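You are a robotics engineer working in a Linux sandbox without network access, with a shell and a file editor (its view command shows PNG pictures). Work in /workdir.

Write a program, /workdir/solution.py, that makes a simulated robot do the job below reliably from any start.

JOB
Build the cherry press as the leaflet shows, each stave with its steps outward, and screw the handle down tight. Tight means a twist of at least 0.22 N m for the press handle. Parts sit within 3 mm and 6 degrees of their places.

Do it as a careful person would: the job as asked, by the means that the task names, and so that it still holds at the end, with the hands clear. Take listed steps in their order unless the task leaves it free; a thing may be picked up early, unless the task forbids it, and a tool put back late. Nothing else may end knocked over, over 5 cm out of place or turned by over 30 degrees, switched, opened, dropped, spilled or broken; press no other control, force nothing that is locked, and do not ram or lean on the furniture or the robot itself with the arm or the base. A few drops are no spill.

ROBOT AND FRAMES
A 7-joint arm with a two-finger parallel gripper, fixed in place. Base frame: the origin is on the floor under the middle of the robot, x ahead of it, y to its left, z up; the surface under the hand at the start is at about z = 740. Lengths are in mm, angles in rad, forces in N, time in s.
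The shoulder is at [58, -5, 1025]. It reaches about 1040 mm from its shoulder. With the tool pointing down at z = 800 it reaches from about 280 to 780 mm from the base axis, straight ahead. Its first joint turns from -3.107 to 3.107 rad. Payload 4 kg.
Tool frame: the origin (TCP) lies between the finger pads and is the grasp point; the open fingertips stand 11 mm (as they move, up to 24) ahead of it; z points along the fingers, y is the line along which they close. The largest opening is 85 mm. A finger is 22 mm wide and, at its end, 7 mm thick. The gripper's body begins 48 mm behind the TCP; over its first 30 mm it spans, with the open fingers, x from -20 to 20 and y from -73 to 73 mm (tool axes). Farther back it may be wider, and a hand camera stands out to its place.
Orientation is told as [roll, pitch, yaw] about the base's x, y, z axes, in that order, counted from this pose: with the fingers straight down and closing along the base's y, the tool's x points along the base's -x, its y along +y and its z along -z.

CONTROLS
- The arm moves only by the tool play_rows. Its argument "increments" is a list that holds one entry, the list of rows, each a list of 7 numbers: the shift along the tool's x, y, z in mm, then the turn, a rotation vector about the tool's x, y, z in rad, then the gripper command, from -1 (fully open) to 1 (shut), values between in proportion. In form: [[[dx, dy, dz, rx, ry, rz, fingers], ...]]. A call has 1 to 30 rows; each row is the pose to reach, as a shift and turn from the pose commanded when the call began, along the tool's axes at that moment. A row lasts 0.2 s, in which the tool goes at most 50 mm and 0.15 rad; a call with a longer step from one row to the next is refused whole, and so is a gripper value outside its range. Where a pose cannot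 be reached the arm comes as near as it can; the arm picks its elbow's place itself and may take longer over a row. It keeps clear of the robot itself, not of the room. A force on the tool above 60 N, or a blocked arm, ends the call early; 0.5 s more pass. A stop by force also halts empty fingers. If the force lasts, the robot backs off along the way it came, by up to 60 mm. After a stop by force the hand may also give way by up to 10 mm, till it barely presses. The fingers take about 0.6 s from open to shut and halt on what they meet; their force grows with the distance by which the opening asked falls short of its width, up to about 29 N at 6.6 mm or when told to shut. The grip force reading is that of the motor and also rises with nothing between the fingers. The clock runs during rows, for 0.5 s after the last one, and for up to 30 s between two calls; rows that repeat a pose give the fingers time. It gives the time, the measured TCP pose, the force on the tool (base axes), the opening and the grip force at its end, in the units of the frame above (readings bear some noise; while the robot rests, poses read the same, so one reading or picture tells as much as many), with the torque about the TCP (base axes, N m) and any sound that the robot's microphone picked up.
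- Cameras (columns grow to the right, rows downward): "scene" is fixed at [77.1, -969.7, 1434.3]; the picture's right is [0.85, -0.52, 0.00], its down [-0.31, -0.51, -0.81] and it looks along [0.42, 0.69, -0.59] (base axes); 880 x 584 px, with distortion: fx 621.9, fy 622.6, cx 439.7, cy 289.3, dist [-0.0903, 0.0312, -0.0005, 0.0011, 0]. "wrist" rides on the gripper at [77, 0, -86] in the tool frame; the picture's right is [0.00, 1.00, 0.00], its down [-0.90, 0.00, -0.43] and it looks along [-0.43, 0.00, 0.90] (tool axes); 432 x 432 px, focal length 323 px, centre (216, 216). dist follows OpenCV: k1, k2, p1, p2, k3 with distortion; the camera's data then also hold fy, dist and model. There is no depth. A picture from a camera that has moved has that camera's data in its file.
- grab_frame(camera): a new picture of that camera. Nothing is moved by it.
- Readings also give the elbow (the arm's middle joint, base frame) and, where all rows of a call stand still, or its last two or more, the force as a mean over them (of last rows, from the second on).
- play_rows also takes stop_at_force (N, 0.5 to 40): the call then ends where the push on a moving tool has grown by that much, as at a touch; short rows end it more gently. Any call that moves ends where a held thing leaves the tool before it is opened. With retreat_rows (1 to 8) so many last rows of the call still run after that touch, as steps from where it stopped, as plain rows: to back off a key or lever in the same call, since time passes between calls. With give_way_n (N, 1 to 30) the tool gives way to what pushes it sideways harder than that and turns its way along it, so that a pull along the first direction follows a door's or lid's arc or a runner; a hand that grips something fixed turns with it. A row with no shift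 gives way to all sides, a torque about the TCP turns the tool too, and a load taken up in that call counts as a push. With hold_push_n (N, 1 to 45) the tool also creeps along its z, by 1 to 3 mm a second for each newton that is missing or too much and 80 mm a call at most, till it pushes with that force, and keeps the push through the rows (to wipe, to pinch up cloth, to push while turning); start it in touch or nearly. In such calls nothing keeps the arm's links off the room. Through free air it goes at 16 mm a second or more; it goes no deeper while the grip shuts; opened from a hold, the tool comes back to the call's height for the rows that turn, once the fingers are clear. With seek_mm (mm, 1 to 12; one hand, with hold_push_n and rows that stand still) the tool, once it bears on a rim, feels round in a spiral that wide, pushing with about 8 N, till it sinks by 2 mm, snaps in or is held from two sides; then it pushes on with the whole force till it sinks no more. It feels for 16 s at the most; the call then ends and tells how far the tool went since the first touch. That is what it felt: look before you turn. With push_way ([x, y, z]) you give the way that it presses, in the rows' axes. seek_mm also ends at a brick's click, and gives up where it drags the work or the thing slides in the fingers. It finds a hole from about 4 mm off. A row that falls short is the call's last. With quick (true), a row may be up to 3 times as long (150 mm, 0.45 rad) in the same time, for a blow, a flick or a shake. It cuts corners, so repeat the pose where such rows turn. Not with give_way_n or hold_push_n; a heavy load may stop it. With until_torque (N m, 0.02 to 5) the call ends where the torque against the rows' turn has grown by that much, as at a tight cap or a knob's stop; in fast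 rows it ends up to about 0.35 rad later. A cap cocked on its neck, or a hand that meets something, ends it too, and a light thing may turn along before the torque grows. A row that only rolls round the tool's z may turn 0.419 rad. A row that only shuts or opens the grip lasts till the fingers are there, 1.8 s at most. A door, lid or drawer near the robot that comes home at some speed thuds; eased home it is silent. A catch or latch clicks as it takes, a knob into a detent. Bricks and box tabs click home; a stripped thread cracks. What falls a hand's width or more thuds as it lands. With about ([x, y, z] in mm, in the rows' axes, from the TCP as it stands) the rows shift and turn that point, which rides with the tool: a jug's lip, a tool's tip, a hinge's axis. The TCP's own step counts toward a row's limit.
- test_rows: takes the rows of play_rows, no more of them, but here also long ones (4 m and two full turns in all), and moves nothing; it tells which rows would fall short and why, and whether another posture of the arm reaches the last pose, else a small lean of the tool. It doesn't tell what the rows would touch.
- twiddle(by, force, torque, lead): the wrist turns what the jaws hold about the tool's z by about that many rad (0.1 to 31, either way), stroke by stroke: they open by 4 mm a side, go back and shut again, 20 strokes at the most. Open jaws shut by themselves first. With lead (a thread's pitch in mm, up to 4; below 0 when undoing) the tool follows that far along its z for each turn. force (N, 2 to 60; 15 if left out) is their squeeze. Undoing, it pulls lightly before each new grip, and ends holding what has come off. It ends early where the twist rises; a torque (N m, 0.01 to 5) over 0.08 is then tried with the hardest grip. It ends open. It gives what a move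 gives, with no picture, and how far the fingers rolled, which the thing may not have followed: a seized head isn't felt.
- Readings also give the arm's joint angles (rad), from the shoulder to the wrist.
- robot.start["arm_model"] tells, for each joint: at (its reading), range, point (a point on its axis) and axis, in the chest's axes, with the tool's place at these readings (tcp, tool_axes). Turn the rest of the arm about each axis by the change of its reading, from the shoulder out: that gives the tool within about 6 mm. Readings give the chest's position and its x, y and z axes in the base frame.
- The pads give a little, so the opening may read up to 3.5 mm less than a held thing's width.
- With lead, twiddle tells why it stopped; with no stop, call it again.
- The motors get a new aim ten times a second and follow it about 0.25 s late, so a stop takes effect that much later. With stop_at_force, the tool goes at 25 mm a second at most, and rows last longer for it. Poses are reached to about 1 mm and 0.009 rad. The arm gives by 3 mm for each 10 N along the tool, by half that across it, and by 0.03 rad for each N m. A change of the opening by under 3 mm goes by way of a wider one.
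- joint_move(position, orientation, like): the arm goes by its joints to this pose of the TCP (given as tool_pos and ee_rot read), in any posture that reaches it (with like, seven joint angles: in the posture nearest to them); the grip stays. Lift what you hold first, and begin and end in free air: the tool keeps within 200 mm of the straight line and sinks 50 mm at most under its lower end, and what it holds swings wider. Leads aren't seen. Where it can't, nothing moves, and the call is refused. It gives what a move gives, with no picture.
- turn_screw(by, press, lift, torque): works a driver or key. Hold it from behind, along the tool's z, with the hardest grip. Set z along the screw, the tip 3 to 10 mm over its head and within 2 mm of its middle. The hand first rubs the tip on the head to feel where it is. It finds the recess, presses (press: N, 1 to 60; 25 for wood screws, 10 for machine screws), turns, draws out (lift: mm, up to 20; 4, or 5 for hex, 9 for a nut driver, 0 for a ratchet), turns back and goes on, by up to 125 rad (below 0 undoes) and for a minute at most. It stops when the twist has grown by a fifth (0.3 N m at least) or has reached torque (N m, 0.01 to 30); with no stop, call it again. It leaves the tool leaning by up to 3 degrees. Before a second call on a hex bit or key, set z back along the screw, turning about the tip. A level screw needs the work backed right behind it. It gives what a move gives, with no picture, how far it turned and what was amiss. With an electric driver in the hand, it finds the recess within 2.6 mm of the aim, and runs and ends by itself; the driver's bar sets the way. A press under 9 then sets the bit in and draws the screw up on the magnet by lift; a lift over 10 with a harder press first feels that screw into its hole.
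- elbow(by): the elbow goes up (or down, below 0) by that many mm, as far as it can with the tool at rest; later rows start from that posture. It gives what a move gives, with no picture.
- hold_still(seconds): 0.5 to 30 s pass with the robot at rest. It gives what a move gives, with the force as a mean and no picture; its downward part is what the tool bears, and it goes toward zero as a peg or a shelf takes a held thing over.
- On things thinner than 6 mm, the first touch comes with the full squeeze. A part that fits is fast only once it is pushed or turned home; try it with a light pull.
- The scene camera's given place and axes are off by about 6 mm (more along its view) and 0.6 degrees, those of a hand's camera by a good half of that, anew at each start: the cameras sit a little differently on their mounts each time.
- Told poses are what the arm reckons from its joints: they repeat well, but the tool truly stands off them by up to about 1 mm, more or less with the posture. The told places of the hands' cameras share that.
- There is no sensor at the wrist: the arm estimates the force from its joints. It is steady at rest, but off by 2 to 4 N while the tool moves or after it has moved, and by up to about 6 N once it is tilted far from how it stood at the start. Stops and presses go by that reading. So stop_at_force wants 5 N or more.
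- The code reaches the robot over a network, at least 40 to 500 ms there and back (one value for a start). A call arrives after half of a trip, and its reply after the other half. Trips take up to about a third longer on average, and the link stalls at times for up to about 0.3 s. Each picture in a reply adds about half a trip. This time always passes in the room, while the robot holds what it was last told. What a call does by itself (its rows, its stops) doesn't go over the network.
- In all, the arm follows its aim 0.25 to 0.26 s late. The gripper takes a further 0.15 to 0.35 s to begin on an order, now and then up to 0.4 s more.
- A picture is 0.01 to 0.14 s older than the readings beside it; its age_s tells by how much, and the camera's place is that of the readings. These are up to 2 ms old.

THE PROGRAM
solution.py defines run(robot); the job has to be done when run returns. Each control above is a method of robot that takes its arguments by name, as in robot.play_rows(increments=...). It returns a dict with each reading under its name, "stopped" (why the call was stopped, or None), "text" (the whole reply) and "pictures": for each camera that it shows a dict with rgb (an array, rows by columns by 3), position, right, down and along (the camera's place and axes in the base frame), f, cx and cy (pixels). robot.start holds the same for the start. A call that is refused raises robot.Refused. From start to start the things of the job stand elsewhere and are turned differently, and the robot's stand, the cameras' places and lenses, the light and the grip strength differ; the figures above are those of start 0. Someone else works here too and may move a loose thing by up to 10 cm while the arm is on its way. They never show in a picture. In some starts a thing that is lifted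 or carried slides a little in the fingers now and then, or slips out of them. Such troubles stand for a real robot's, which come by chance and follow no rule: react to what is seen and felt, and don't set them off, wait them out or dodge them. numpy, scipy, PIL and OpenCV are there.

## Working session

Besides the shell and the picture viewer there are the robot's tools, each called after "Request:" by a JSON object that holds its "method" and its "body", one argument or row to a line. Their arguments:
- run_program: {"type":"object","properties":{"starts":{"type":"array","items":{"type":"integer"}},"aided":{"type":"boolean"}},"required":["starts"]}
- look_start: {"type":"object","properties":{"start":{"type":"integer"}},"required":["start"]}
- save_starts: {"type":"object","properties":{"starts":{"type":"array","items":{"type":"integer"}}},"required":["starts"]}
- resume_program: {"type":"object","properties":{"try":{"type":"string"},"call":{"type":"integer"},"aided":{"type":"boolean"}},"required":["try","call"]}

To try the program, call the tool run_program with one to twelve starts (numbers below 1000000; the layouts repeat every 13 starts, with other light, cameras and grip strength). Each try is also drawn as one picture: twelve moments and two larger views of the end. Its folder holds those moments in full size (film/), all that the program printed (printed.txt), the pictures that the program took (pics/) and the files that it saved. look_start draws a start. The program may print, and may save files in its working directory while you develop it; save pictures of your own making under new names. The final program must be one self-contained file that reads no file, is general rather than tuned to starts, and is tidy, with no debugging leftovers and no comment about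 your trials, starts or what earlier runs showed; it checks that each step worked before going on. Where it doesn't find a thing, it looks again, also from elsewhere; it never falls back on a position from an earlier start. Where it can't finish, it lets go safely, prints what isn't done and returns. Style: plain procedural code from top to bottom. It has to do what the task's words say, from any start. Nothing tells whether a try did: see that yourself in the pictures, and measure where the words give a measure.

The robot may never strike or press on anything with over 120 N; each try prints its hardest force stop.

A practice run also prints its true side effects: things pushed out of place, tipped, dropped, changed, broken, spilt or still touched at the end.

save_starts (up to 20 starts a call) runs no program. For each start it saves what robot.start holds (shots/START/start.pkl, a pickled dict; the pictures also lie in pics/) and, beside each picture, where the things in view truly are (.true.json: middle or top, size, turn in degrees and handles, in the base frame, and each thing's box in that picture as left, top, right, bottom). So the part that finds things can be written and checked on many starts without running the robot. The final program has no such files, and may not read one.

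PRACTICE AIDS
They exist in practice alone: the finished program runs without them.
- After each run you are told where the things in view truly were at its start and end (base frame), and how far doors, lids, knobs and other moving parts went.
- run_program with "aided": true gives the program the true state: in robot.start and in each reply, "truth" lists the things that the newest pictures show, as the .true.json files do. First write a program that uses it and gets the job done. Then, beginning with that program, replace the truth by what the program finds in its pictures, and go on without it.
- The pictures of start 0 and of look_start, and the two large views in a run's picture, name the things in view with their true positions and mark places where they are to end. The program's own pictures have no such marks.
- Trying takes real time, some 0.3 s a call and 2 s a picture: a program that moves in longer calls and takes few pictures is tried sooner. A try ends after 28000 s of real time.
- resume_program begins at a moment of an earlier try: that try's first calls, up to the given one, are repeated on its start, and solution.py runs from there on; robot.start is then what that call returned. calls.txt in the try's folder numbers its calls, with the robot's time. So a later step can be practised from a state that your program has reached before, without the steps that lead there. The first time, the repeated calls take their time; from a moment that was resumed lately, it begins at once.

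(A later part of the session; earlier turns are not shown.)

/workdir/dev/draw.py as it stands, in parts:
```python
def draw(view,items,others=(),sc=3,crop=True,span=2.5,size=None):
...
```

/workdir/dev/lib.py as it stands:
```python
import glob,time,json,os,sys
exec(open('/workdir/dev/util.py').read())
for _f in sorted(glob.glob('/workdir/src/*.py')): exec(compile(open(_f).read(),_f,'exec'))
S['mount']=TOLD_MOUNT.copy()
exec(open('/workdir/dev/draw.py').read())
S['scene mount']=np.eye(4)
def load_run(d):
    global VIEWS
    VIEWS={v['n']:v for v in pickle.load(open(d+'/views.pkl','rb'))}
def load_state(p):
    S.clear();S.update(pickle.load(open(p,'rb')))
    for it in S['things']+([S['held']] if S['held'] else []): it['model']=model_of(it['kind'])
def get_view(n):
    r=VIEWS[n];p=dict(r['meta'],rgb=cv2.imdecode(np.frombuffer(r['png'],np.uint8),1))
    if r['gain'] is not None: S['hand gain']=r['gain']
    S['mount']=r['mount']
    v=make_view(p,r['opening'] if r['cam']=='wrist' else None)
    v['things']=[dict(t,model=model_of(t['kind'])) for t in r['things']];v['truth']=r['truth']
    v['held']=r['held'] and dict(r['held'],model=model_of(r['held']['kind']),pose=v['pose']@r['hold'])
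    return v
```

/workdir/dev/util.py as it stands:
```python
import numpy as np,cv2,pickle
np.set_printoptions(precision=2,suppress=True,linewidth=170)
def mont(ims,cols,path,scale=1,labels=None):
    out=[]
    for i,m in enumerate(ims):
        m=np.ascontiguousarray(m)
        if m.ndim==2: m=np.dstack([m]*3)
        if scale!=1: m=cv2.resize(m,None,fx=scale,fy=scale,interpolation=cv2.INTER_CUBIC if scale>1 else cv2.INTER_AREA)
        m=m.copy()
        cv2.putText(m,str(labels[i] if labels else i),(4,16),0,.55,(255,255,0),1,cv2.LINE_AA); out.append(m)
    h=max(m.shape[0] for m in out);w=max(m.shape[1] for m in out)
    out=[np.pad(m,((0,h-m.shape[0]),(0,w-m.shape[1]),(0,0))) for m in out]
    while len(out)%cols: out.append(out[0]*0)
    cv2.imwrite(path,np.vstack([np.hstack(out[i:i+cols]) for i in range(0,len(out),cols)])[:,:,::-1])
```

Request:
{"method": "run_program", "body": {
  "starts": [130,131,132,133,134,135,136,137,138,139,140,142],
  "aided": false
}}

```text
start 130: the program ran to its end; ended at 1618 s after 894 calls; force stops 0; side effects: none; picture: runs/018_start130/film.png
truly, at the start (base frame, mm): cherry press pan middle [592.0, -177.0, 844.0], turned 87.0 degrees; oak stave middle [455.0, 108.0, 747.0], turned 154.0 degrees; oak stave middle [771.0, -98.0, 749.0], turned 105.0 degrees; oak stave middle [783.0, 82.0, 749.0], turned 43.0 degrees; oak stave middle [485.0, 33.0, 749.0], turned 13.0 degrees; oak stave middle [466.0, 166.0, 763.0], turned -16.0 degrees; oak stave middle [665.0, 247.0, 749.0], turned -113.0 degrees; oak stave middle [830.0, 86.0, 757.0], turned -59.0 degrees; oak stave middle [423.0, -117.0, 749.0], turned -93.0 degrees; wide hoop middle [433.0, -476.0, 748.0], turned 70.0 degrees;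 narrow hoop middle [645.0, -380.0, 748.0], turned -90.0 degrees; pressing plunger middle [724.0, -582.0, 790.0], turned -76.0 degrees; spacer block middle [387.0, 131.0, 748.0], turned 178.0 degrees; spacer block middle [492.0, 317.0, 748.0], turned -156.0 degrees; thrust collar middle [411.0, -260.0, 746.0], turned -64.0 degrees; press handle middle [553.0, -671.0, 756.0], turned 128.0 degrees
truly, at the end (base frame, mm): cherry press pan middle [592.0, -177.0, 844.0], turned 87.0 degrees; oak stave middle [621.0, -138.0, 844.0], turned -48.0 degrees; oak stave middle [536.0, -214.0, 844.0], turned 132.0 degrees; oak stave middle [541.0, -134.0, 844.0], turned 42.0 degrees; oak stave middle [582.0, -119.0, 844.0], turned -3.0 degrees; oak stave middle [522.0, -173.0, 845.0], turned 86.0 degrees; oak stave middle [575.0, -233.0, 844.0], turned 176.0 degrees; oak stave middle [636.0, -180.0, 845.0], turned -93.0 degrees; oak stave middle [617.0, -218.0, 844.0], turned -138.0 degrees; wide hoop middle [579.0, -175.0, 830.0], turned 87.0 degrees; narrow hoop middle [579.0, -176.0, 875.0], turned -93.0 degrees; pressing plunger middle [579.0, -176.0, 840.0], turned -143.0 degrees; spacer block middle [578.0, -176.0, 914.0], turned 177.0 degrees; spacer block middle [579.0, -175.0, 898.0], turned 87.0 degrees; thrust collar middle [578.0, -175.0, 928.0], turned -36.0 degrees; press handle middle [578.0, -176.0, 950.0], turned -156.0 degrees
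The press is built and its handle is tight.
calls 894 real 1705 cpu 162

start 131: the program ran to its end; ended at 1849 s after 975 calls; force stops 0; side effects: none; picture: runs/018_start131/film.png
truly, at the start (base frame, mm): cherry press pan middle [689.0, 55.0, 844.0], turned -89.0 degrees; oak stave middle [908.0, 347.0, 749.0], turned -24.0 degrees; oak stave middle [581.0, 319.0, 759.0], turned 160.0 degrees; oak stave middle [685.0, 459.0, 749.0], turned -104.0 degrees; oak stave middle [717.0, 190.0, 749.0], turned -92.0 degrees; oak stave middle [738.0, 495.0, 749.0], turned -109.0 degrees; oak stave middle [578.0, 260.0, 749.0], turned -13.0 degrees; oak stave middle [468.0, 262.0, 749.0], turned -165.0 degrees; oak stave middle [649.0, 223.0, 767.0], turned 171.0 degrees; wide hoop middle [568.0, -169.0, 748.0], turned 2.0 degrees; narrow hoop middle [765.0, -152.0, 748.0], turned -96.0 degrees; pressing plunger middle [701.0, -338.0, 790.0], turned 111.0 degrees; spacer block middle [512.0, 143.0, 748.0], turned -152.0 degrees; spacer block middle [549.0, 445.0, 748.0], turned 69.0 degrees; thrust collar middle [501.0, -38.0, 746.0], turned -72.0 degrees; press handle middle [574.0, -483.0, 756.0], turned -29.0 degrees
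truly, at the end (base frame, mm): cherry press pan middle [689.0, 55.0, 844.0], turned -89.0 degrees; oak stave middle [745.0, 16.0, 844.0], turned -134.0 degrees; oak stave middle [701.0, 113.0, 844.0], turned 1.0 degrees; oak stave middle [664.0, 14.0, 844.0], turned 136.0 degrees; oak stave middle [662.0, 95.0, 844.0], turned 46.0 degrees; oak stave middle [760.0, 56.0, 845.0], turned -89.0 degrees; oak stave middle [704.0, -2.0, 844.0], turned -179.0 degrees; oak stave middle [646.0, 55.0, 845.0], turned 91.0 degrees; wide hoop middle [704.0, 55.0, 830.0], turned 91.0 degrees; narrow hoop middle [704.0, 55.0, 875.0], turned -89.0 degrees; pressing plunger middle [704.0, 55.0, 840.0], turned 137.0 degrees; spacer block middle [703.0, 55.0, 914.0], turned -179.0 degrees; spacer block middle [704.0, 55.0, 898.0], turned 91.0 degrees; thrust collar middle [703.0, 55.0, 928.0], turned -78.0 degrees; press handle middle [703.0, 56.0, 950.0], turned 26.0 degrees; cherry press leaflet middle [953.0, -72.0, 873.0], turned -90.0 degrees
The stave slipped out of the fingers.
The stave slipped out of the fingers.
The stave slipped out of the fingers.
The press is built and its handle is tight.
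calls 969 real 1822 cpu 176

start 132: the program ran to its end; ended at 1796 s after 915 calls; force stops 0; side effects: none; picture: runs/018_start132/film.png
truly, at the start (base frame, mm): cherry press pan middle [466.0, 366.0, 844.0], turned -41.0 degrees; oak stave middle [44.0, 483.0, 749.0], turned -71.0 degrees; oak stave middle [578.0, 523.0, 749.0], turned 79.0 degrees; oak stave middle [314.0, 794.0, 749.0], turned 102.0 degrees; oak stave middle [472.0, 591.0, 749.0], turned -30.0 degrees; oak stave middle [121.0, 497.0, 760.0], turned -36.0 degrees; oak stave middle [59.0, 677.0, 749.0], turned 36.0 degrees; oak stave middle [176.0, 349.0, 749.0], turned -70.0 degrees; oak stave middle [472.0, 512.0, 749.0], turned 77.0 degrees; wide hoop middle [542.0, 127.0, 748.0], turned -30.0 degrees; narrow hoop middle [657.0, 264.0, 748.0], turned -46.0 degrees; pressing plunger middle [848.0, 186.0, 790.0], turned -123.0 degrees; spacer block middle [234.0, 447.0, 748.0], turned -38.0 degrees; spacer block middle [125.0, 449.0, 748.0], turned 146.0 degrees; thrust collar middle [326.0, 261.0, 746.0], turned -29.0 degrees; press handle middle [733.0, -17.0, 756.0], turned 97.0 degrees
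truly, at the end (base frame, mm): cherry press pan middle [465.0, 366.0, 844.0], turned -41.0 degrees; oak stave middle [512.0, 420.0, 845.0], turned -41.0 degrees; oak stave middle [478.0, 319.0, 844.0], turned -176.0 degrees; oak stave middle [471.0, 433.0, 844.0], turned 4.0 degrees; oak stave middle [418.0, 373.0, 844.0], turned 94.0 degrees; oak stave middle [436.0, 333.0, 845.0], turned 139.0 degrees; oak stave middle [517.0, 338.0, 844.0], turned -131.0 degrees; oak stave middle [431.0, 414.0, 844.0], turned 49.0 degrees; oak stave middle [531.0, 379.0, 844.0], turned -86.0 degrees; wide hoop middle [475.0, 376.0, 830.0], turned -41.0 degrees; narrow hoop middle [475.0, 376.0, 875.0], turned -41.0 degrees; pressing plunger middle [475.0, 375.0, 840.0], turned -69.0 degrees; spacer block middle [474.0, 377.0, 914.0], turned -131.0 degrees; spacer block middle [473.0, 376.0, 898.0], turned 139.0 degrees; thrust collar middle [474.0, 377.0, 928.0], turned -35.0 degrees; press handle middle [475.0, 376.0, 950.0], turned 105.0 degrees
The press is built and its handle is tight.
calls 915 real 1839 cpu 182

start 133: the program ran to its end; ended at 1832 s after 911 calls; force stops 0; side effects: none; picture: runs/018_start133/film.png
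truly, at the start (base frame, mm): cherry press pan middle [520.0, 238.0, 844.0], turned -45.0 degrees; oak stave middle [126.0, 344.0, 749.0], turned -108.0 degrees; oak stave middle [618.0, 371.0, 749.0], turned -25.0 degrees; oak stave middle [226.0, 603.0, 749.0], turned -148.0 degrees; oak stave middle [584.0, 484.0, 755.0], turned -147.0 degrees; oak stave middle [283.0, 617.0, 757.0], turned 77.0 degrees; oak stave middle [405.0, 139.0, 749.0], turned -20.0 degrees; oak stave middle [578.0, 444.0, 749.0], turned 150.0 degrees; oak stave middle [576.0, 60.0, 749.0], turned -16.0 degrees; wide hoop middle [663.0, -76.0, 748.0], turned 127.0 degrees; narrow hoop middle [745.0, 135.0, 748.0], turned -126.0 degrees; pressing plunger middle [847.0, 19.0, 790.0], turned 86.0 degrees; spacer block middle [260.0, 259.0, 748.0], turned 11.0 degrees; spacer block middle [144.0, 430.0, 748.0], turned 60.0 degrees; thrust collar middle [370.0, 145.0, 746.0], turned 118.0 degrees; press handle middle [812.0, -188.0, 756.0], turned 120.0 degrees
truly, at the end (base frame, mm): cherry press pan middle [520.0, 238.0, 844.0], turned -45.0 degrees; oak stave middle [490.0, 207.0, 845.0], turned 135.0 degrees; oak stave middle [570.0, 207.0, 845.0], turned -135.0 degrees; oak stave middle [587.0, 247.0, 844.0], turned -90.0 degrees; oak stave middle [530.0, 190.0, 844.0], turned -180.0 degrees; oak stave middle [570.0, 288.0, 845.0], turned -45.0 degrees; oak stave middle [490.0, 288.0, 844.0], turned 45.0 degrees; oak stave middle [530.0, 304.0, 844.0], turned 0.0 degrees; oak stave middle [473.0, 248.0, 844.0], turned 90.0 degrees; wide hoop middle [529.0, 248.0, 830.0], turned 135.0 degrees; narrow hoop middle [530.0, 247.0, 875.0], turned -45.0 degrees; pressing plunger middle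 [529.0, 247.0, 840.0], turned 138.0 degrees; spacer block middle [530.0, 248.0, 914.0], turned 45.0 degrees; spacer block middle [530.0, 248.0, 898.0], turned -45.0 degrees; thrust collar middle [530.0, 248.0, 928.0], turned 147.0 degrees; press handle middle [530.0, 248.0, 950.0], turned 128.0 degrees
The press is built and its handle is tight.
calls 909 real 1860 cpu 184

start 134: the program ran to its end; ended at 1449 s after 851 calls; force stops 0; side effects: none; picture: runs/018_start134/film.png
truly, at the start (base frame, mm): cherry press pan middle [492.0, -40.0, 844.0], turned -90.0 degrees; oak stave middle [616.0, 411.0, 749.0], turned 91.0 degrees; oak stave middle [401.0, 40.0, 749.0], turned -4.0 degrees; oak stave middle [750.0, 157.0, 749.0], turned 5.0 degrees; oak stave middle [668.0, 262.0, 757.0], turned -42.0 degrees; oak stave middle [537.0, 342.0, 759.0], turned 165.0 degrees; oak stave middle [699.0, 183.0, 747.0], turned -169.0 degrees; oak stave middle [323.0, 225.0, 749.0], turned -93.0 degrees; oak stave middle [711.0, -36.0, 749.0], turned -44.0 degrees; wide hoop middle [368.0, -309.0, 748.0], turned -6.0 degrees; narrow hoop middle [569.0, -323.0, 748.0], turned -80.0 degrees; pressing plunger middle [556.0, -559.0, 790.0], turned 53.0 degrees; spacer block middle [321.0, 53.0, 748.0], turned -164.0 degrees; spacer block middle [329.0, 308.0, 748.0], turned 65.0 degrees; thrust collar middle [298.0, -73.0, 746.0], turned 80.0 degrees; press handle middle [412.0, -573.0, 756.0], turned -136.0 degrees
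truly, at the end (base frame, mm): cherry press pan middle [492.0, -40.0, 844.0], turned -90.0 degrees; oak stave middle [547.0, 0.0, 844.0], turned -45.0 degrees; oak stave middle [450.0, -40.0, 845.0], turned 90.0 degrees; oak stave middle [466.0, 0.0, 844.0], turned 45.0 degrees; oak stave middle [564.0, -40.0, 845.0], turned -90.0 degrees; oak stave middle [507.0, -97.0, 844.0], turned 180.0 degrees; oak stave middle [547.0, -80.0, 844.0], turned -135.0 degrees; oak stave middle [507.0, 17.0, 845.0], turned 0.0 degrees; oak stave middle [467.0, -81.0, 844.0], turned 135.0 degrees; wide hoop middle [507.0, -40.0, 830.0], turned 90.0 degrees; narrow hoop middle [507.0, -39.0, 875.0], turned -90.0 degrees; pressing plunger middle [506.0, -40.0, 840.0], turned 144.0 degrees; spacer block middle [508.0, -40.0, 898.0], turned -89.0 degrees; spacer block middle [507.0, -40.0, 914.0], turned 0.0 degrees; thrust collar middle [506.0, -40.0, 928.0], turned 78.0 degrees; press handle middle [506.0, -40.0, 950.0], turned -128.0 degrees
The press is built and its handle is tight.
calls 851 real 1606 cpu 157

start 135: the program ran to its end; ended at 1599 s after 837 calls; force stops 0; side effects: none; picture: runs/018_start135/film.png
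truly, at the start (base frame, mm): cherry press pan middle [381.0, -388.0, 844.0], turned -135.0 degrees; oak stave middle [370.0, -271.0, 749.0], turned -58.0 degrees; oak stave middle [644.0, -350.0, 758.0], turned -149.0 degrees; oak stave middle [503.0, -302.0, 761.0], turned 138.0 degrees; oak stave middle [742.0, -330.0, 749.0], turned -80.0 degrees; oak stave middle [411.0, -83.0, 749.0], turned 107.0 degrees; oak stave middle [757.0, -218.0, 749.0], turned 111.0 degrees; oak stave middle [575.0, -450.0, 749.0], turned -114.0 degrees; oak stave middle [258.0, -281.0, 749.0], turned 118.0 degrees; wide hoop middle [145.0, -446.0, 748.0], turned -25.0 degrees; narrow hoop middle [272.0, -589.0, 748.0], turned -137.0 degrees; pressing plunger middle [124.0, -766.0, 790.0], turned -71.0 degrees; spacer block middle [436.0, -153.0, 748.0], turned -132.0 degrees; spacer block middle [581.0, -24.0, 748.0], turned 22.0 degrees; thrust collar middle [368.0, -195.0, 746.0], turned -53.0 degrees; press handle middle [-4.0, -577.0, 756.0], turned 39.0 degrees
truly, at the end (base frame, mm): cherry press pan middle [381.0, -388.0, 844.0], turned -135.0 degrees; oak stave middle [391.0, -455.0, 844.0], turned -180.0 degrees; oak stave middle [430.0, -439.0, 845.0], turned -136.0 degrees; oak stave middle [350.0, -358.0, 845.0], turned 44.0 degrees; oak stave middle [334.0, -399.0, 844.0], turned 90.0 degrees; oak stave middle [350.0, -438.0, 844.0], turned 134.0 degrees; oak stave middle [391.0, -342.0, 844.0], turned 0.0 degrees; oak stave middle [431.0, -359.0, 844.0], turned -45.0 degrees; wide hoop middle [390.0, -398.0, 830.0], turned 45.0 degrees; narrow hoop middle [391.0, -399.0, 875.0], turned -136.0 degrees; pressing plunger middle [391.0, -399.0, 840.0], turned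 8.0 degrees; spacer block middle [390.0, -399.0, 914.0], turned 134.0 degrees; spacer block middle [391.0, -399.0, 898.0], turned 44.0 degrees; thrust collar middle [391.0, -399.0, 928.0], turned -66.0 degrees; press handle middle [390.0, -398.0, 950.0], turned 39.0 degrees; stave holder middle [594.0, -212.0, 749.0], turned -135.0 degrees
The press is built and its handle is tight.
calls 837 real 1678 cpu 162

start 136: the program ran to its end; ended at 1704 s after 901 calls; force stops 0; side effects: none; picture: runs/018_start136/film.png
truly, at the start (base frame, mm): cherry press pan middle [450.0, 379.0, 844.0], turned -45.0 degrees; oak stave middle [437.0, 544.0, 749.0], turned -32.0 degrees; oak stave middle [312.0, 782.0, 749.0], turned 110.0 degrees; oak stave middle [130.0, 711.0, 749.0], turned -43.0 degrees; oak stave middle [325.0, 451.0, 749.0], turned -45.0 degrees; oak stave middle [605.0, 569.0, 749.0], turned 13.0 degrees; oak stave middle [201.0, 401.0, 749.0], turned -92.0 degrees; oak stave middle [206.0, 478.0, 749.0], turned -157.0 degrees; oak stave middle [601.0, 441.0, 752.0], turned -42.0 degrees; wide hoop middle [505.0, 176.0, 748.0], turned -138.0 degrees; narrow hoop middle [739.0, 243.0, 748.0], turned 140.0 degrees; pressing plunger middle [725.0, -78.0, 790.0], turned -123.0 degrees; spacer block middle [323.0, 292.0, 748.0], turned 145.0 degrees; spacer block middle [92.0, 550.0, 748.0], turned -149.0 degrees; thrust collar middle [101.0, 436.0, 746.0], turned 0.0 degrees; press handle middle [622.0, 40.0, 756.0], turned -121.0 degrees
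truly, at the end (base frame, mm): cherry press pan middle [450.0, 379.0, 844.0], turned -45.0 degrees; oak stave middle [500.0, 430.0, 845.0], turned -45.0 degrees; oak stave middle [517.0, 389.0, 844.0], turned -90.0 degrees; oak stave middle [420.0, 430.0, 844.0], turned 45.0 degrees; oak stave middle [460.0, 332.0, 844.0], turned -180.0 degrees; oak stave middle [500.0, 349.0, 844.0], turned -135.0 degrees; oak stave middle [403.0, 389.0, 844.0], turned 90.0 degrees; oak stave middle [460.0, 446.0, 844.0], turned 0.0 degrees; oak stave middle [420.0, 349.0, 845.0], turned 135.0 degrees; wide hoop middle [460.0, 389.0, 830.0], turned -45.0 degrees; narrow hoop middle [460.0, 389.0, 875.0], turned 135.0 degrees; pressing plunger middle [460.0, 389.0, 840.0], turned -51.0 degrees; spacer block middle [461.0, 389.0, 914.0], turned 45.0 degrees; spacer block middle [461.0, 389.0, 898.0], turned 135.0 degrees; thrust collar middle [461.0, 389.0, 928.0], turned -53.0 degrees; press handle middle [460.0, 389.0, 950.0], turned -109.0 degrees
The press is built and its handle is tight.
calls 900 real 1739 cpu 162

start 137: the program ran to its end; ended at 1847 s after 995 calls; force stops 0; side effects: none; picture: runs/018_start137/film.png
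truly, at the start (base frame, mm): cherry press pan middle [561.0, 282.0, 844.0], turned -138.0 degrees; oak stave middle [366.0, 107.0, 749.0], turned 29.0 degrees; oak stave middle [530.0, 443.0, 747.0], turned 152.0 degrees; oak stave middle [297.0, 267.0, 749.0], turned -91.0 degrees; oak stave middle [146.0, 322.0, 749.0], turned 102.0 degrees; oak stave middle [451.0, 535.0, 747.0], turned -138.0 degrees; oak stave middle [169.0, 517.0, 749.0], turned 45.0 degrees; oak stave middle [575.0, 438.0, 747.0], turned -38.0 degrees; oak stave middle [217.0, 238.0, 749.0], turned 49.0 degrees; wide hoop middle [541.0, 13.0, 748.0], turned -45.0 degrees; narrow hoop middle [707.0, 123.0, 748.0], turned 62.0 degrees; pressing plunger middle [880.0, -20.0, 790.0], turned -166.0 degrees; spacer block middle [407.0, 206.0, 748.0], turned -49.0 degrees; spacer block middle [242.0, 390.0, 748.0], turned -48.0 degrees; thrust collar middle [410.0, 109.0, 746.0], turned 12.0 degrees; press handle middle [805.0, -85.0, 756.0], turned 130.0 degrees
truly, at the end (base frame, mm): cherry press pan middle [560.0, 282.0, 844.0], turned -138.0 degrees; oak stave middle [531.0, 313.0, 845.0], turned 42.0 degrees; oak stave middle [626.0, 268.0, 844.0], turned -93.0 degrees; oak stave middle [607.0, 229.0, 845.0], turned -138.0 degrees; oak stave middle [566.0, 214.0, 844.0], turned 177.0 degrees; oak stave middle [512.0, 274.0, 844.0], turned 87.0 degrees; oak stave middle [527.0, 232.0, 844.0], turned 132.0 degrees; oak stave middle [572.0, 328.0, 844.0], turned -4.0 degrees; oak stave middle [611.0, 309.0, 845.0], turned -48.0 degrees; wide hoop middle [569.0, 271.0, 830.0], turned -138.0 degrees; narrow hoop middle [568.0, 271.0, 875.0], turned 42.0 degrees; pressing plunger middle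 [570.0, 272.0, 840.0], turned -94.0 degrees; spacer block middle [569.0, 271.0, 898.0], turned -138.0 degrees; spacer block middle [570.0, 271.0, 914.0], turned -48.0 degrees; thrust collar middle [570.0, 272.0, 928.0], turned 27.0 degrees; press handle middle [570.0, 271.0, 950.0], turned 128.0 degrees
The stave slipped out of the fingers.
The stave slipped out of the fingers.
The stave slipped out of the fingers.
The press is built and its handle is tight.
calls 991 real 2103 cpu 286

start 138: the program ran to its end; ended at 2671 s after 1260 calls; force stops 0; side effects: none; picture: runs/018_start138/film.png
truly, at the start (base frame, mm): cherry press pan middle [535.0, 380.0, 844.0], turned -34.0 degrees; oak stave middle [196.0, 370.0, 749.0], turned 104.0 degrees; oak stave middle [272.0, 286.0, 749.0], turned 66.0 degrees; oak stave middle [431.0, 250.0, 749.0], turned 97.0 degrees; oak stave middle [476.0, 200.0, 749.0], turned -65.0 degrees; oak stave middle [217.0, 487.0, 749.0], turned 49.0 degrees; oak stave middle [433.0, 709.0, 749.0], turned 169.0 degrees; oak stave middle [345.0, 256.0, 749.0], turned 150.0 degrees; oak stave middle [164.0, 627.0, 749.0], turned 95.0 degrees; wide hoop middle [781.0, -33.0, 748.0], turned 30.0 degrees; narrow hoop middle [725.0, 239.0, 748.0], turned -41.0 degrees; pressing plunger middle [962.0, 73.0, 790.0], turned 43.0 degrees; spacer block middle [318.0, 334.0, 748.0], turned 104.0 degrees; spacer block middle [135.0, 444.0, 748.0], turned 76.0 degrees; thrust collar middle [572.0, 121.0, 746.0], turned 32.0 degrees; press handle middle [546.0, 180.0, 756.0], turned 46.0 degrees
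truly, at the end (base frame, mm): cherry press pan middle [535.0, 380.0, 844.0], turned -34.0 degrees; oak stave middle [495.0, 424.0, 844.0], turned 55.0 degrees; oak stave middle [487.0, 381.0, 844.0], turned 100.0 degrees; oak stave middle [575.0, 439.0, 845.0], turned -35.0 degrees; oak stave middle [511.0, 344.0, 845.0], turned 146.0 degrees; oak stave middle [590.0, 359.0, 845.0], turned -124.0 degrees; oak stave middle [533.0, 448.0, 844.0], turned 11.0 degrees; oak stave middle [554.0, 335.0, 844.0], turned -169.0 degrees; wide hoop middle [542.0, 391.0, 830.0], turned -34.0 degrees; narrow hoop middle [543.0, 392.0, 875.0], turned -35.0 degrees; pressing plunger middle [543.0, 391.0, 840.0], turned 119.0 degrees; spacer block middle [543.0, 391.0, 914.0], turned 55.0 degrees; spacer block middle [543.0, 391.0, 898.0], turned -34.0 degrees; thrust collar middle [542.0, 391.0, 928.0], turned 45.0 degrees; press handle middle [618.0, 84.0, 755.0], turned 71.0 degrees; stave holder middle [360.0, 533.0, 749.0], turned -46.0 degrees
The stave slipped out of the fingers.
The handle slipped out of the fingers.
Not done: these parts are not in place: handle
calls 1258 real 2249 cpu 430

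start 139: the program ran to its end; ended at 1825 s after 990 calls; force stops 0; side effects: none; picture: runs/018_start139/film.png
truly, at the start (base frame, mm): cherry press pan middle [379.0, 450.0, 844.0], turned -45.0 degrees; oak stave middle [-7.0, 567.0, 749.0], turned 27.0 degrees; oak stave middle [270.0, 509.0, 749.0], turned 128.0 degrees; oak stave middle [155.0, 556.0, 749.0], turned 61.0 degrees; oak stave middle [265.0, 817.0, 749.0], turned 3.0 degrees; oak stave middle [81.0, 452.0, 749.0], turned 10.0 degrees; oak stave middle [493.0, 617.0, 749.0], turned 31.0 degrees; oak stave middle [416.0, 763.0, 749.0], turned -109.0 degrees; oak stave middle [176.0, 491.0, 749.0], turned -131.0 degrees; wide hoop middle [434.0, 197.0, 748.0], turned 13.0 degrees; narrow hoop middle [592.0, 368.0, 748.0], turned 47.0 degrees; pressing plunger middle [734.0, 232.0, 790.0], turned -29.0 degrees; spacer block middle [266.0, 327.0, 748.0], turned 158.0 degrees; spacer block middle [17.0, 700.0, 748.0], turned 58.0 degrees; thrust collar middle [193.0, 396.0, 746.0], turned -113.0 degrees; press handle middle [666.0, 99.0, 756.0], turned -47.0 degrees
truly, at the end (base frame, mm): cherry press pan middle [379.0, 450.0, 844.0], turned -45.0 degrees; oak stave middle [388.0, 403.0, 844.0], turned 180.0 degrees; oak stave middle [331.0, 460.0, 844.0], turned 90.0 degrees; oak stave middle [429.0, 500.0, 845.0], turned -45.0 degrees; oak stave middle [348.0, 420.0, 845.0], turned 135.0 degrees; oak stave middle [429.0, 420.0, 845.0], turned -135.0 degrees; oak stave middle [446.0, 460.0, 844.0], turned -90.0 degrees; oak stave middle [388.0, 517.0, 844.0], turned 0.0 degrees; oak stave middle [348.0, 500.0, 844.0], turned 45.0 degrees; wide hoop middle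 [389.0, 461.0, 830.0], turned -45.0 degrees; narrow hoop middle [389.0, 460.0, 875.0], turned 135.0 degrees; pressing plunger middle [389.0, 460.0, 840.0], turned 18.0 degrees; spacer block middle [388.0, 461.0, 898.0], turned 135.0 degrees; spacer block middle [388.0, 461.0, 914.0], turned 45.0 degrees; thrust collar middle [388.0, 460.0, 928.0], turned -134.0 degrees; press handle middle [389.0, 460.0, 950.0], turned -52.0 degrees
The press is built and its handle is tight.
calls 988 real 1884 cpu 196

start 140: the program ran to its end; ended at 1256 s after 699 calls; force stops 0; side effects: none; picture: runs/018_start140/film.png
truly, at the start (base frame, mm): cherry press pan middle [628.0, -110.0, 844.0], turned -49.0 degrees; oak stave middle [932.0, 115.0, 749.0], turned 36.0 degrees; oak stave middle [902.0, -88.0, 749.0], turned 125.0 degrees; oak stave middle [741.0, -224.0, 749.0], turned 133.0 degrees; oak stave middle [942.0, 197.0, 749.0], turned 25.0 degrees; oak stave middle [566.0, 181.0, 749.0], turned -139.0 degrees; oak stave middle [510.0, 130.0, 749.0], turned 15.0 degrees; oak stave middle [639.0, 136.0, 749.0], turned 135.0 degrees; oak stave middle [435.0, -8.0, 749.0], turned 81.0 degrees; wide hoop middle [316.0, -209.0, 748.0], turned 51.0 degrees; narrow hoop middle [503.0, -315.0, 748.0], turned -68.0 degrees; pressing plunger middle [412.0, -479.0, 790.0], turned 147.0 degrees; spacer block middle [589.0, 60.0, 748.0], turned 23.0 degrees; spacer block middle [703.0, 233.0, 748.0], turned 11.0 degrees; thrust collar middle [776.0, 277.0, 746.0], turned -145.0 degrees; press handle middle [158.0, -418.0, 756.0], turned -11.0 degrees
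truly, at the end (base frame, mm): cherry press pan middle [628.0, -110.0, 844.0], turned -49.0 degrees; oak stave middle [913.0, 151.0, 749.0], turned 35.0 degrees; oak stave middle [681.0, -63.0, 845.0], turned -48.0 degrees; oak stave middle [581.0, -97.0, 845.0], turned 86.0 degrees; oak stave middle [895.0, 140.0, 767.0], turned -5.0 degrees; oak stave middle [595.0, -139.0, 845.0], turned 132.0 degrees; oak stave middle [600.0, -59.0, 845.0], turned 42.0 degrees; oak stave middle [695.0, -105.0, 845.0], turned -94.0 degrees; oak stave middle [676.0, -144.0, 845.0], turned -139.0 degrees; wide hoop middle [316.0, -209.0, 748.0], turned 51.0 degrees; narrow hoop middle [503.0, -315.0, 748.0], turned -68.0 degrees; pressing plunger middle [412.0, -479.0, 790.0], turned 147.0 degrees; spacer block middle [589.0, 60.0, 748.0], turned 23.0 degrees; spacer block middle [703.0, 233.0, 748.0], turned 11.0 degrees; thrust collar middle [776.0, 277.0, 746.0], turned -145.0 degrees; press handle middle [158.0, -418.0, 756.0], turned -11.0 degrees
The stave slipped out of the fingers.
Not done: these parts are not in place: stave, stave, wide hoop, narrow hoop, plunger, block, block, collar, handle
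calls 692 real 1236 cpu 159

start 142: the program ran to its end; ended at 1983 s after 918 calls; force stops 0; side effects: none; picture: runs/018_start142/film.png
truly, at the start (base frame, mm): cherry press pan middle [549.0, 393.0, 844.0], turned -49.0 degrees; oak stave middle [341.0, 797.0, 749.0], turned 150.0 degrees; oak stave middle [229.0, 392.0, 749.0], turned -117.0 degrees; oak stave middle [419.0, 471.0, 749.0], turned 135.0 degrees; oak stave middle [169.0, 700.0, 756.0], turned -64.0 degrees; oak stave middle [517.0, 701.0, 749.0], turned 117.0 degrees; oak stave middle [128.0, 644.0, 749.0], turned 152.0 degrees; oak stave middle [154.0, 461.0, 749.0], turned -40.0 degrees; oak stave middle [448.0, 227.0, 749.0], turned 111.0 degrees; wide hoop middle [582.0, 126.0, 748.0], turned -49.0 degrees; narrow hoop middle [731.0, 233.0, 748.0], turned 138.0 degrees; pressing plunger middle [915.0, 93.0, 790.0], turned 158.0 degrees; spacer block middle [307.0, 393.0, 748.0], turned -52.0 degrees; spacer block middle [140.0, 521.0, 748.0], turned 68.0 degrees; thrust collar middle [348.0, 278.0, 746.0], turned 72.0 degrees; press handle middle [780.0, -17.0, 756.0], turned -152.0 degrees
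truly, at the end (base frame, mm): cherry press pan middle [550.0, 393.0, 844.0], turned -49.0 degrees; oak stave middle [523.0, 445.0, 844.0], turned 41.0 degrees; oak stave middle [556.0, 345.0, 844.0], turned 176.0 degrees; oak stave middle [504.0, 405.0, 844.0], turned 86.0 degrees; oak stave middle [518.0, 364.0, 845.0], turned 131.0 degrees; oak stave middle [598.0, 359.0, 844.0], turned -139.0 degrees; oak stave middle [617.0, 398.0, 844.0], turned -94.0 degrees; oak stave middle [603.0, 439.0, 845.0], turned -49.0 degrees; wide hoop middle [560.0, 402.0, 830.0], turned -49.0 degrees; narrow hoop middle [560.0, 402.0, 875.0], turned 131.0 degrees; pressing plunger middle [560.0, 401.0, 840.0], turned -129.0 degrees; spacer block middle [561.0, 401.0, 898.0], turned -49.0 degrees; spacer block middle [561.0, 402.0, 914.0], turned 41.0 degrees; thrust collar middle [561.0, 402.0, 928.0], turned 58.0 degrees; press handle middle [560.0, 402.0, 950.0], turned -116.0 degrees; stave holder middle [354.0, 593.0, 749.0], turned -45.0 degrees
The press is built and its handle is tight.
calls 916 real 1914 cpu 165
```

```bash
cd /workdir && cat dev/lg.sh dev/show.py; grep -n "handle" runs/018_start138/log.txt | cut -c1-190 | head -60
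```

```text
#!/bin/bash
# lg.sh RUN from to
awk -v a=$2 -v b=$3 '$1>=a && $1<=b && $2!="=="' /workdir/runs/$1/log.txt | sed -E 's/; the commanded.*//; s/the force on the tool changed by as much as was asked/force/; s/ +/ /g' | cut -c1-${W:-150}
# show.py RUN n n n ... [-raw] [-s scale]
exec(open('/workdir/dev/lib.py').read())
a=sys.argv[1:];d=glob.glob('runs/'+a[0])[0];raw='-raw' in a;sc=float(a[a.index('-s')+1]) if '-s' in a else 1
ns=[int(x) for x in a[1:a.index('-s') if '-s' in a else None] if x.isdigit()]
load_run(d);load_state(sorted(glob.glob(d+'/state_*'))[-1])
ims=[];ns=[min(VIEWS,key=lambda k:abs(k-n)) for n in ns]
for n in ns:
    v=get_view(n); its=v['things']+([v['held']] if v['held'] else [])
    ims.append(draw(v,[] if raw else its,crop=False,sc=sc))
mont(ims,min(len(ims),3 if len(ims) in(5,6,9) else 4),'v/a.png',labels=ns)
301:779 plan handle e0.81 at[546. 179. 756.] (pan hub 0.213)
304:793 recover handle [546.6 179.9 801.9] handle e0.70 at[558. 166. 755.]
306:797 again handle e0.66 at[558. 166. 755.] handle e0.66 at[558. 166. 755.]
307:799 again handle e0.67 at[558. 166. 755.] handle e0.67 at[558. 166. 755.]
308:799 plan handle e0.67 at[558. 166. 755.] (None bar 21.6)
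317:825 again handle e0.66 at[512. 172. 755.] handle e0.65 at[512. 172. 755.]
318:827 again handle e0.66 at[512. 172. 755.] handle e0.66 at[512. 172. 755.]
319:827 plan handle e0.66 at[512. 172. 755.] (None bar 21.6)
328:852 again handle e0.65 at[512. 171. 755.] handle e0.65 at[512. 171. 755.]
329:854 again handle e0.66 at[512. 171. 755.] handle e0.66 at[512. 171. 755.]
330:854 plan handle e0.66 at[512. 171. 755.] (None bar 21.6)
339:878 again handle e0.66 at[511. 171. 756.] handle e0.66 at[511. 171. 756.]
340:880 again handle e0.67 at[511. 171. 756.] handle e0.67 at[511. 171. 756.]
342:880 plan handle e0.67 at[511. 171. 756.] (None bar 21.6)
351:904 again handle e0.67 at[512. 171. 755.] handle e0.67 at[512. 171. 755.]
352:906 again handle e0.66 at[512. 171. 755.] handle e0.66 at[512. 171. 755.]
354:906 plan handle e0.66 at[512. 171. 755.] None
357:919 again handle e0.47 at[526. 178. 755.] handle e0.67 at[525. 178. 756.]
358:921 again handle e0.67 at[526. 178. 756.] handle e0.67 at[526. 178. 756.]
359:921 plan handle e0.67 at[526. 178. 756.] (None bar 21.6)
368:945 again handle e0.66 at[584. 140. 755.] handle e0.66 at[584. 140. 755.]
369:948 again handle e0.68 at[584. 140. 755.] handle e0.69 at[584. 140. 755.]
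370:948 plan handle e0.69 at[584. 140. 755.] None
373:961 again handle e0.64 at[599. 135. 755.] handle e0.64 at[599. 135. 755.]
374:964 again handle e0.67 at[599. 135. 755.] handle e0.66 at[599. 135. 756.]
375:964 plan handle e0.67 at[599. 135. 755.] (None bar 21.6)
384:988 again handle e0.67 at[524. 170. 756.] handle e0.66 at[524. 170. 756.]
385:991 again handle e0.68 at[524. 170. 755.] handle e0.68 at[524. 170. 755.]
386:991 plan handle e0.68 at[524. 170. 755.] None
389:1004 again handle e0.67 at[537. 177. 755.] handle e0.67 at[537. 177. 755.]
390:1006 again handle e0.67 at[537. 177. 755.] handle e0.67 at[537. 177. 755.]
391:1006 plan handle e0.67 at[537. 177. 755.] None
394:1019 again handle e0.68 at[551. 188. 755.] handle e0.68 at[551. 188. 755.]
395:1021 again handle e0.68 at[551. 187. 755.] handle e0.68 at[551. 187. 755.]
396:1021 plan handle e0.68 at[551. 187. 755.] None
401:1062 again handle e0.63 at[561. 188. 755.] handle e0.63 at[561. 188. 755.]
402:1064 again handle e0.64 at[561. 188. 755.] handle e0.64 at[561. 188. 755.]
403:1064 plan handle e0.64 at[561. 188. 755.] None
406:1077 again handle e0.29 at[576. 196. 755.] handle e0.66 at[571. 191. 755.]
407:1079 again handle e0.67 at[571. 191. 755.] handle e0.66 at[571. 191. 756.]
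408:1079 plan handle e0.67 at[571. 191. 755.] (None bar 21.6)
417:1104 again handle e0.63 at[604. 160. 756.] handle e0.63 at[604. 160. 756.]
418:1106 again handle e0.65 at[605. 160. 755.] handle e0.65 at[604. 160. 756.]
419:1106 plan handle e0.65 at[604. 160. 756.] (None bar 21.6)
428:1130 again handle e0.65 at[677. 187. 755.] handle e0.65 at[677. 187. 755.]
429:1133 again handle e0.67 at[677. 187. 755.] handle e0.67 at[677. 187. 755.]
430:1133 plan handle e0.67 at[677. 187. 755.] (None bar 21.6)
439:1157 again handle e0.48 at[645.  83. 756.] handle e0.67 at[647.  82. 756.]
440:1160 again handle e0.67 at[647.  82. 756.] handle e0.67 at[647.  82. 756.]
441:1160 plan handle e0.67 at[647.  82. 756.] None
444:1173 again handle e0.68 at[631.  83. 755.] handle e0.68 at[632.  83. 755.]
445:1175 again handle e0.68 at[632.  83. 755.] handle e0.68 at[632.  83. 755.]
446:1175 plan handle e0.68 at[632.  83. 755.] (None bar 21.6)
455:1199 again handle e0.65 at[603. 159. 756.] handle e0.65 at[603. 159. 756.]
456:1201 again handle e0.65 at[603. 159. 756.] handle e0.65 at[603. 159. 756.]
457:1201 plan handle e0.65 at[603. 159. 756.] None
460:1214 again handle e0.40 at[595. 165. 756.] handle e0.66 at[599. 163. 755.]
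461:1216 again handle e0.67 at[599. 163. 755.] handle e0.67 at[599. 163. 755.]
462:1216 plan handle e0.67 at[599. 163. 755.] (None bar 21.6)
471:1241 again handle e0.54 at[633.  85. 756.] handle e0.63 at[634.  84. 755.]
```

```bash
cd /workdir && grep -v "checkpoint\|hold \|fixture\|down \|rack 0" runs/018_start140/log.txt | cut -c1-170 | tail -62; grep -c . /tmp/dry2.txt; grep FAIL /tmp/dry2.txt
```

```text
473 refused it found no way there; nothing moved
473 refused it found no way there; nothing moved
475 refused it found no way there; nothing moved
477 refused it found no way there; nothing moved
477 refused it found no way there; nothing moved
479 refused it found no way there; nothing moved
491 left stave e0.60 at[ 694. -106.  844.] [-0.7  0.3 -0.5] [-0.4  0.   0.7] True
499 plan stave e0.88 at[932. 114. 750.] None
499 push (22.3 [-0.1  1.   0. ] 20)
512 plan stave e0.91 at[942. 196. 749.] None
512 push (5.13 [-0.4  0.9  0. ] 100)
525 again stave e0.05 at[883. 266. 748.] stave e0.89 at[900. 280. 749.]
528 plan stave e0.91 at[900. 280. 750.] None
528 push (4.38 [-0.5 -0.8  0. ] 70)
546 again stave e0.67 at[889. 237. 746.] stave e0.93 at[890. 238. 749.]
546 plan stave e0.93 at[890. 238. 749.] (None width 10.4)
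551 pregrasp 0.86 0.979 [-0.1 -0.2  0. ]
564   ! play_rows stopped in row 5: the force on the tool changed by as much as was asked; the commanded pose now lies on the row's line, as far along as the tool got 
573 plan stave e0.92 at[ 358. -359.  749.] (rack width 5.6)
578 pregrasp 0.877 0.975 [-0.6 -0.3 -0. ]
587   ! joint_move the held thing left the tool; the commanded pose is now the measured one 
595 recover stave [831.2 171.5 938.6] stave e0.80 at[902. 129. 762.]
599 plan stave e0.82 at[902. 129. 767.] None
599 push None
603 plan stave e0.89 at[902. 128. 767.] None
603 push None
607 plan stave e0.88 at[902. 129. 768.] None
607 push None
611 plan stave e0.88 at[902. 129. 768.] None
611 push None
615 plan stave e0.85 at[902. 129. 767.] None
615 push None
619 plan stave e0.80 at[930. 124. 749.] None
619 push (22.7 [-0.6  0.8  0. ] 20)
633 plan stave e0.83 at[898. 135. 768.] None
633 push None
637 plan stave e0.83 at[922. 137. 749.] None
637 push (22.5 [-0.6  0.8  0. ] 20)
650 plan stave e0.82 at[896. 139. 768.] None
650 push None
654 plan stave e0.85 at[913. 150. 749.] None
654 push None
659 plan stave e0.84 at[896. 139. 768.] None
659 push None
663 plan stave e0.84 at[913. 150. 749.] None
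663 push None
668 plan stave e0.80 at[896. 139. 767.] None
668 push None
672 plan stave e0.84 at[913. 150. 749.] None
672 push None
677 plan stave e0.84 at[896. 139. 768.] None
677 push None
681 plan stave e0.86 at[913. 150. 749.] None
681 push None
686 plan stave e0.85 at[896. 139. 767.] None
686 push None
692 check stave e0.58 at[ 595. -140.  845.] 315 [-0.5  0.1 -0.2] True
692 check stave e0.72 at[600. -60. 844.] 237 [-0.4 -0.4 -0.3] True
692 check stave e0.63 at[ 676. -146.  844.] 238 [-0.3 -0.2 -0.2] True
692 check stave e0.67 at[681. -65. 844.] 222 [ 0.2  0.2 -0.4] True
692 check stave e0.76 at[581. -99. 844.] 216 [-0.2  0.1 -0.5] True
692 check stave e0.76 at[ 695. -106.  844.] 194 [-0.2 -0.2 -0.4] True
20
L0.pkl 11 FAIL handle 275s st>P st>P ok ok ok st>T ok st>T ok st>none[886. 122.] [push 2] ok wi>P na>P pl>P bl>T bl>P bl>P co>P ha>T24 ha>T23 ha>T23 ha>T23 ha>T23 ha>T23 ha>T23 ha>T23 ha>T23 ha>T23 ha>T23 [survey] [survey] [survey]
L2.pkl 11 FAIL block 487s st>T9 ok st>T12 ok st>T8 ok ok ok ok st>T8 ok st>none[626. 518.] [push 1] ok wi>P na>P pl>P bl>T bl>P bl>T22 bl>T22 bl>T22 bl>T22 bl>T22 bl>T22 bl>T22 bl>T22 bl>T22 bl>T22 bl>T22 [survey] [survey] [survey]
L5.pkl 11 FAIL block 321s st>P st>T8 ok st>T ok st>T ok ok ok st>T ok st>none[ 390. -295.] [push 4] ok wi>P na>P pl>P bl>T bl>P bl>T22 bl>T22 bl>T22 bl>T22 bl>T22 bl>T22 bl>T22 bl>T22 bl>T22 bl>T22 bl>T22 [survey] [survey] [survey]
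L6.pkl 11 FAIL handle 240s st>T st>P st>T ok ok ok st>T ok st>T ok st>none[393. 446.] [push 26] st>none[377. 844.] [push 22] st>T15 ok st>none[352. 813.] [push 3] st>T9 ok wi>T wi>P na>P pl>P bl>T9 bl>P bl>P co>P ha>T23 ha>T23 ha>T23 ha>T23 ha>T23 ha>T23 ha>T23 ha>T23 ha>T23 ha>T23 ha>T23 [survey] [survey] [survey]
L7.pkl 11 FAIL block 188s ok st>P st>T8 ok ok ok st>T ok st>T20 ok ok wi>P na>P pl>P bl>T8 bl>P bl>T22 bl>T22 bl>T22 bl>T22 bl>T22 bl>T22 bl>T22 bl>T22 bl>T22 bl>T22 bl>T22 [survey] [survey] [survey]
L8.pkl 11 FAIL block 183s st>T st>P ok ok st>T8 ok st>T10 ok ok ok st>none[384. 727.] [push 1] ok wi>P na>P pl>P bl>T bl>P bl>T22 bl>T22 bl>T22 bl>T22 bl>T22 bl>T22 bl>T22 bl>T22 bl>T22 bl>T22 bl>T22 [survey] [survey] [survey]
L1.pkl 12 FAIL handle 223s ok ok ok st>T12 st>R9 ok st>none[884. 300.] [push 21] st>R8 st>P st>none[766. 549.] [push 22] st>none[607. 251.] [push 0] st>none[874. 315.] [push 21] st>none[753. 534.] [push 3] st>T9 ok st>T15 st>R ok st>none[874. 297.] [push 12] st>T12 st>R ok wi>P na>P pl>P bl>T bl>P bl>P co>P ha>T23 ha>T23 ha>T23 ha>T23 ha>T23 ha>T23 ha>T23
L10.pkl 12 FAIL block 194s ok st>P st>T10 ok st>T10 st>R ok ok ok st>T8 ok st>none[958. 170.] [push 5] st>T15 st>R10 ok wi>P na>P pl>P bl>P bl>T22 bl>T22 bl>T22 bl>T22 bl>T22 bl>T22 bl>T22 bl>T22 bl>T22 bl>T22 bl>T22 [survey] [survey] [survey]
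L11.pkl 12 FAIL handle 140s st>P st>T9 ok st>T8 ok st>T9 ok st>T ok ok ok st>T ok wi>P na>T na>P pl>P bl>T8 bl>P bl>P co>P ha>T23 ha>T23 ha>T23 ha>T23 ha>T23 ha>T23 ha>T23 ha>T23 ha>T23 ha>T23 ha>T23 [survey] [survey] [survey]
L2.pkl 12 FAIL block 143s st>T st>P ok st>T9 ok st>T9 ok ok ok st>T11 ok st>none[276. 835.] [push 3] ok wi>P na>P pl>P bl>T bl>P bl>T22 bl>T22 bl>T22 bl>T22 bl>T22 bl>T22 bl>T22 bl>T22 bl>T22 bl>T22 bl>T22 [survey] [survey] [survey]
L3.pkl 12 FAIL collar 146s ok ok ok ok st>T ok ok st>T ok st>T ok wi>T wi>P na>T na>P pl>P bl>P bl>P co>T22 co>T22 co>T22 co>T22 co>T22 co>T22 co>T22 co>T22 co>T22 co>T22 co>T22 [survey] [survey] [survey]
```

```bash
cd /workdir && export OMP_NUM_THREADS=1 && pkill xargs; pkill -f dry.py; cut -c1-100 /tmp/dry2.txt | awk '{print $1,$2,$3,$4}' | tr '\n' ';'; python3 - <<'EOF'
exec(open('/workdir/dev/lib.py').read())
ims=[];lab=[]
for d,ns in(('runs/018_start138',(795,797,799)),('runs/018_start140',(597,599,686))):
    load_run(d);load_state(sorted(glob.glob(d+'/state_*'))[-1])
    for n in ns:
        n=min(VIEWS,key=lambda k:abs(k-n));v=get_view(n);ims.append(draw(v,v['things'],crop=False,sc=1));lab.append(n)
mont(ims,3,'v/a.png',labels=lab)
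EOF
ls runs/018_start138/state_0[78]* runs/018_start140/state_0[56]* | xargs -n1 basename | tr '\n' ' '
```

```text
L0.pkl 11 FAIL handle;L1.pkl 11 OK 361s;L11.pkl 11 OK 172s;L10.pkl 11 OK 411s;L12.pkl 11 OK 191s;L3.pkl 11 OK 337s;L2.pkl 11 FAIL block;L4.pkl 11 OK 329s;L5.pkl 11 FAIL block;L6.pkl 11 FAIL handle;L7.pkl 11 FAIL block;L8.pkl 11 FAIL block;L9.pkl 11 OK 142s;L0.pkl 12 OK 82s;L1.pkl 12 FAIL handle;L10.pkl 12 FAIL block;L12.pkl 12 OK 83s;L11.pkl 12 FAIL handle;L2.pkl 12 FAIL block;L3.pkl 12 FAIL collar;L4.pkl 12 FAIL block;state_0721.pkl state_0749.pkl state_0774.pkl state_0793.pkl state_0819.pkl state_0846.pkl state_0872.pkl state_0898.pkl state_0506.pkl state_0519.pkl state_0538.pkl state_0568.pkl state_0595.pkl state_0599.pkl state_0603.pkl state_0607.pkl state_0611.pkl state_0615.pkl state_0627.pkl state_0633.pkl state_0644.pkl state_0650.pkl state_0654.pkl state_0659.pkl state_0663.pkl state_0668.pkl state_0672.pkl state_0677.pkl state_0681.pkl state_0692.pkl 
```

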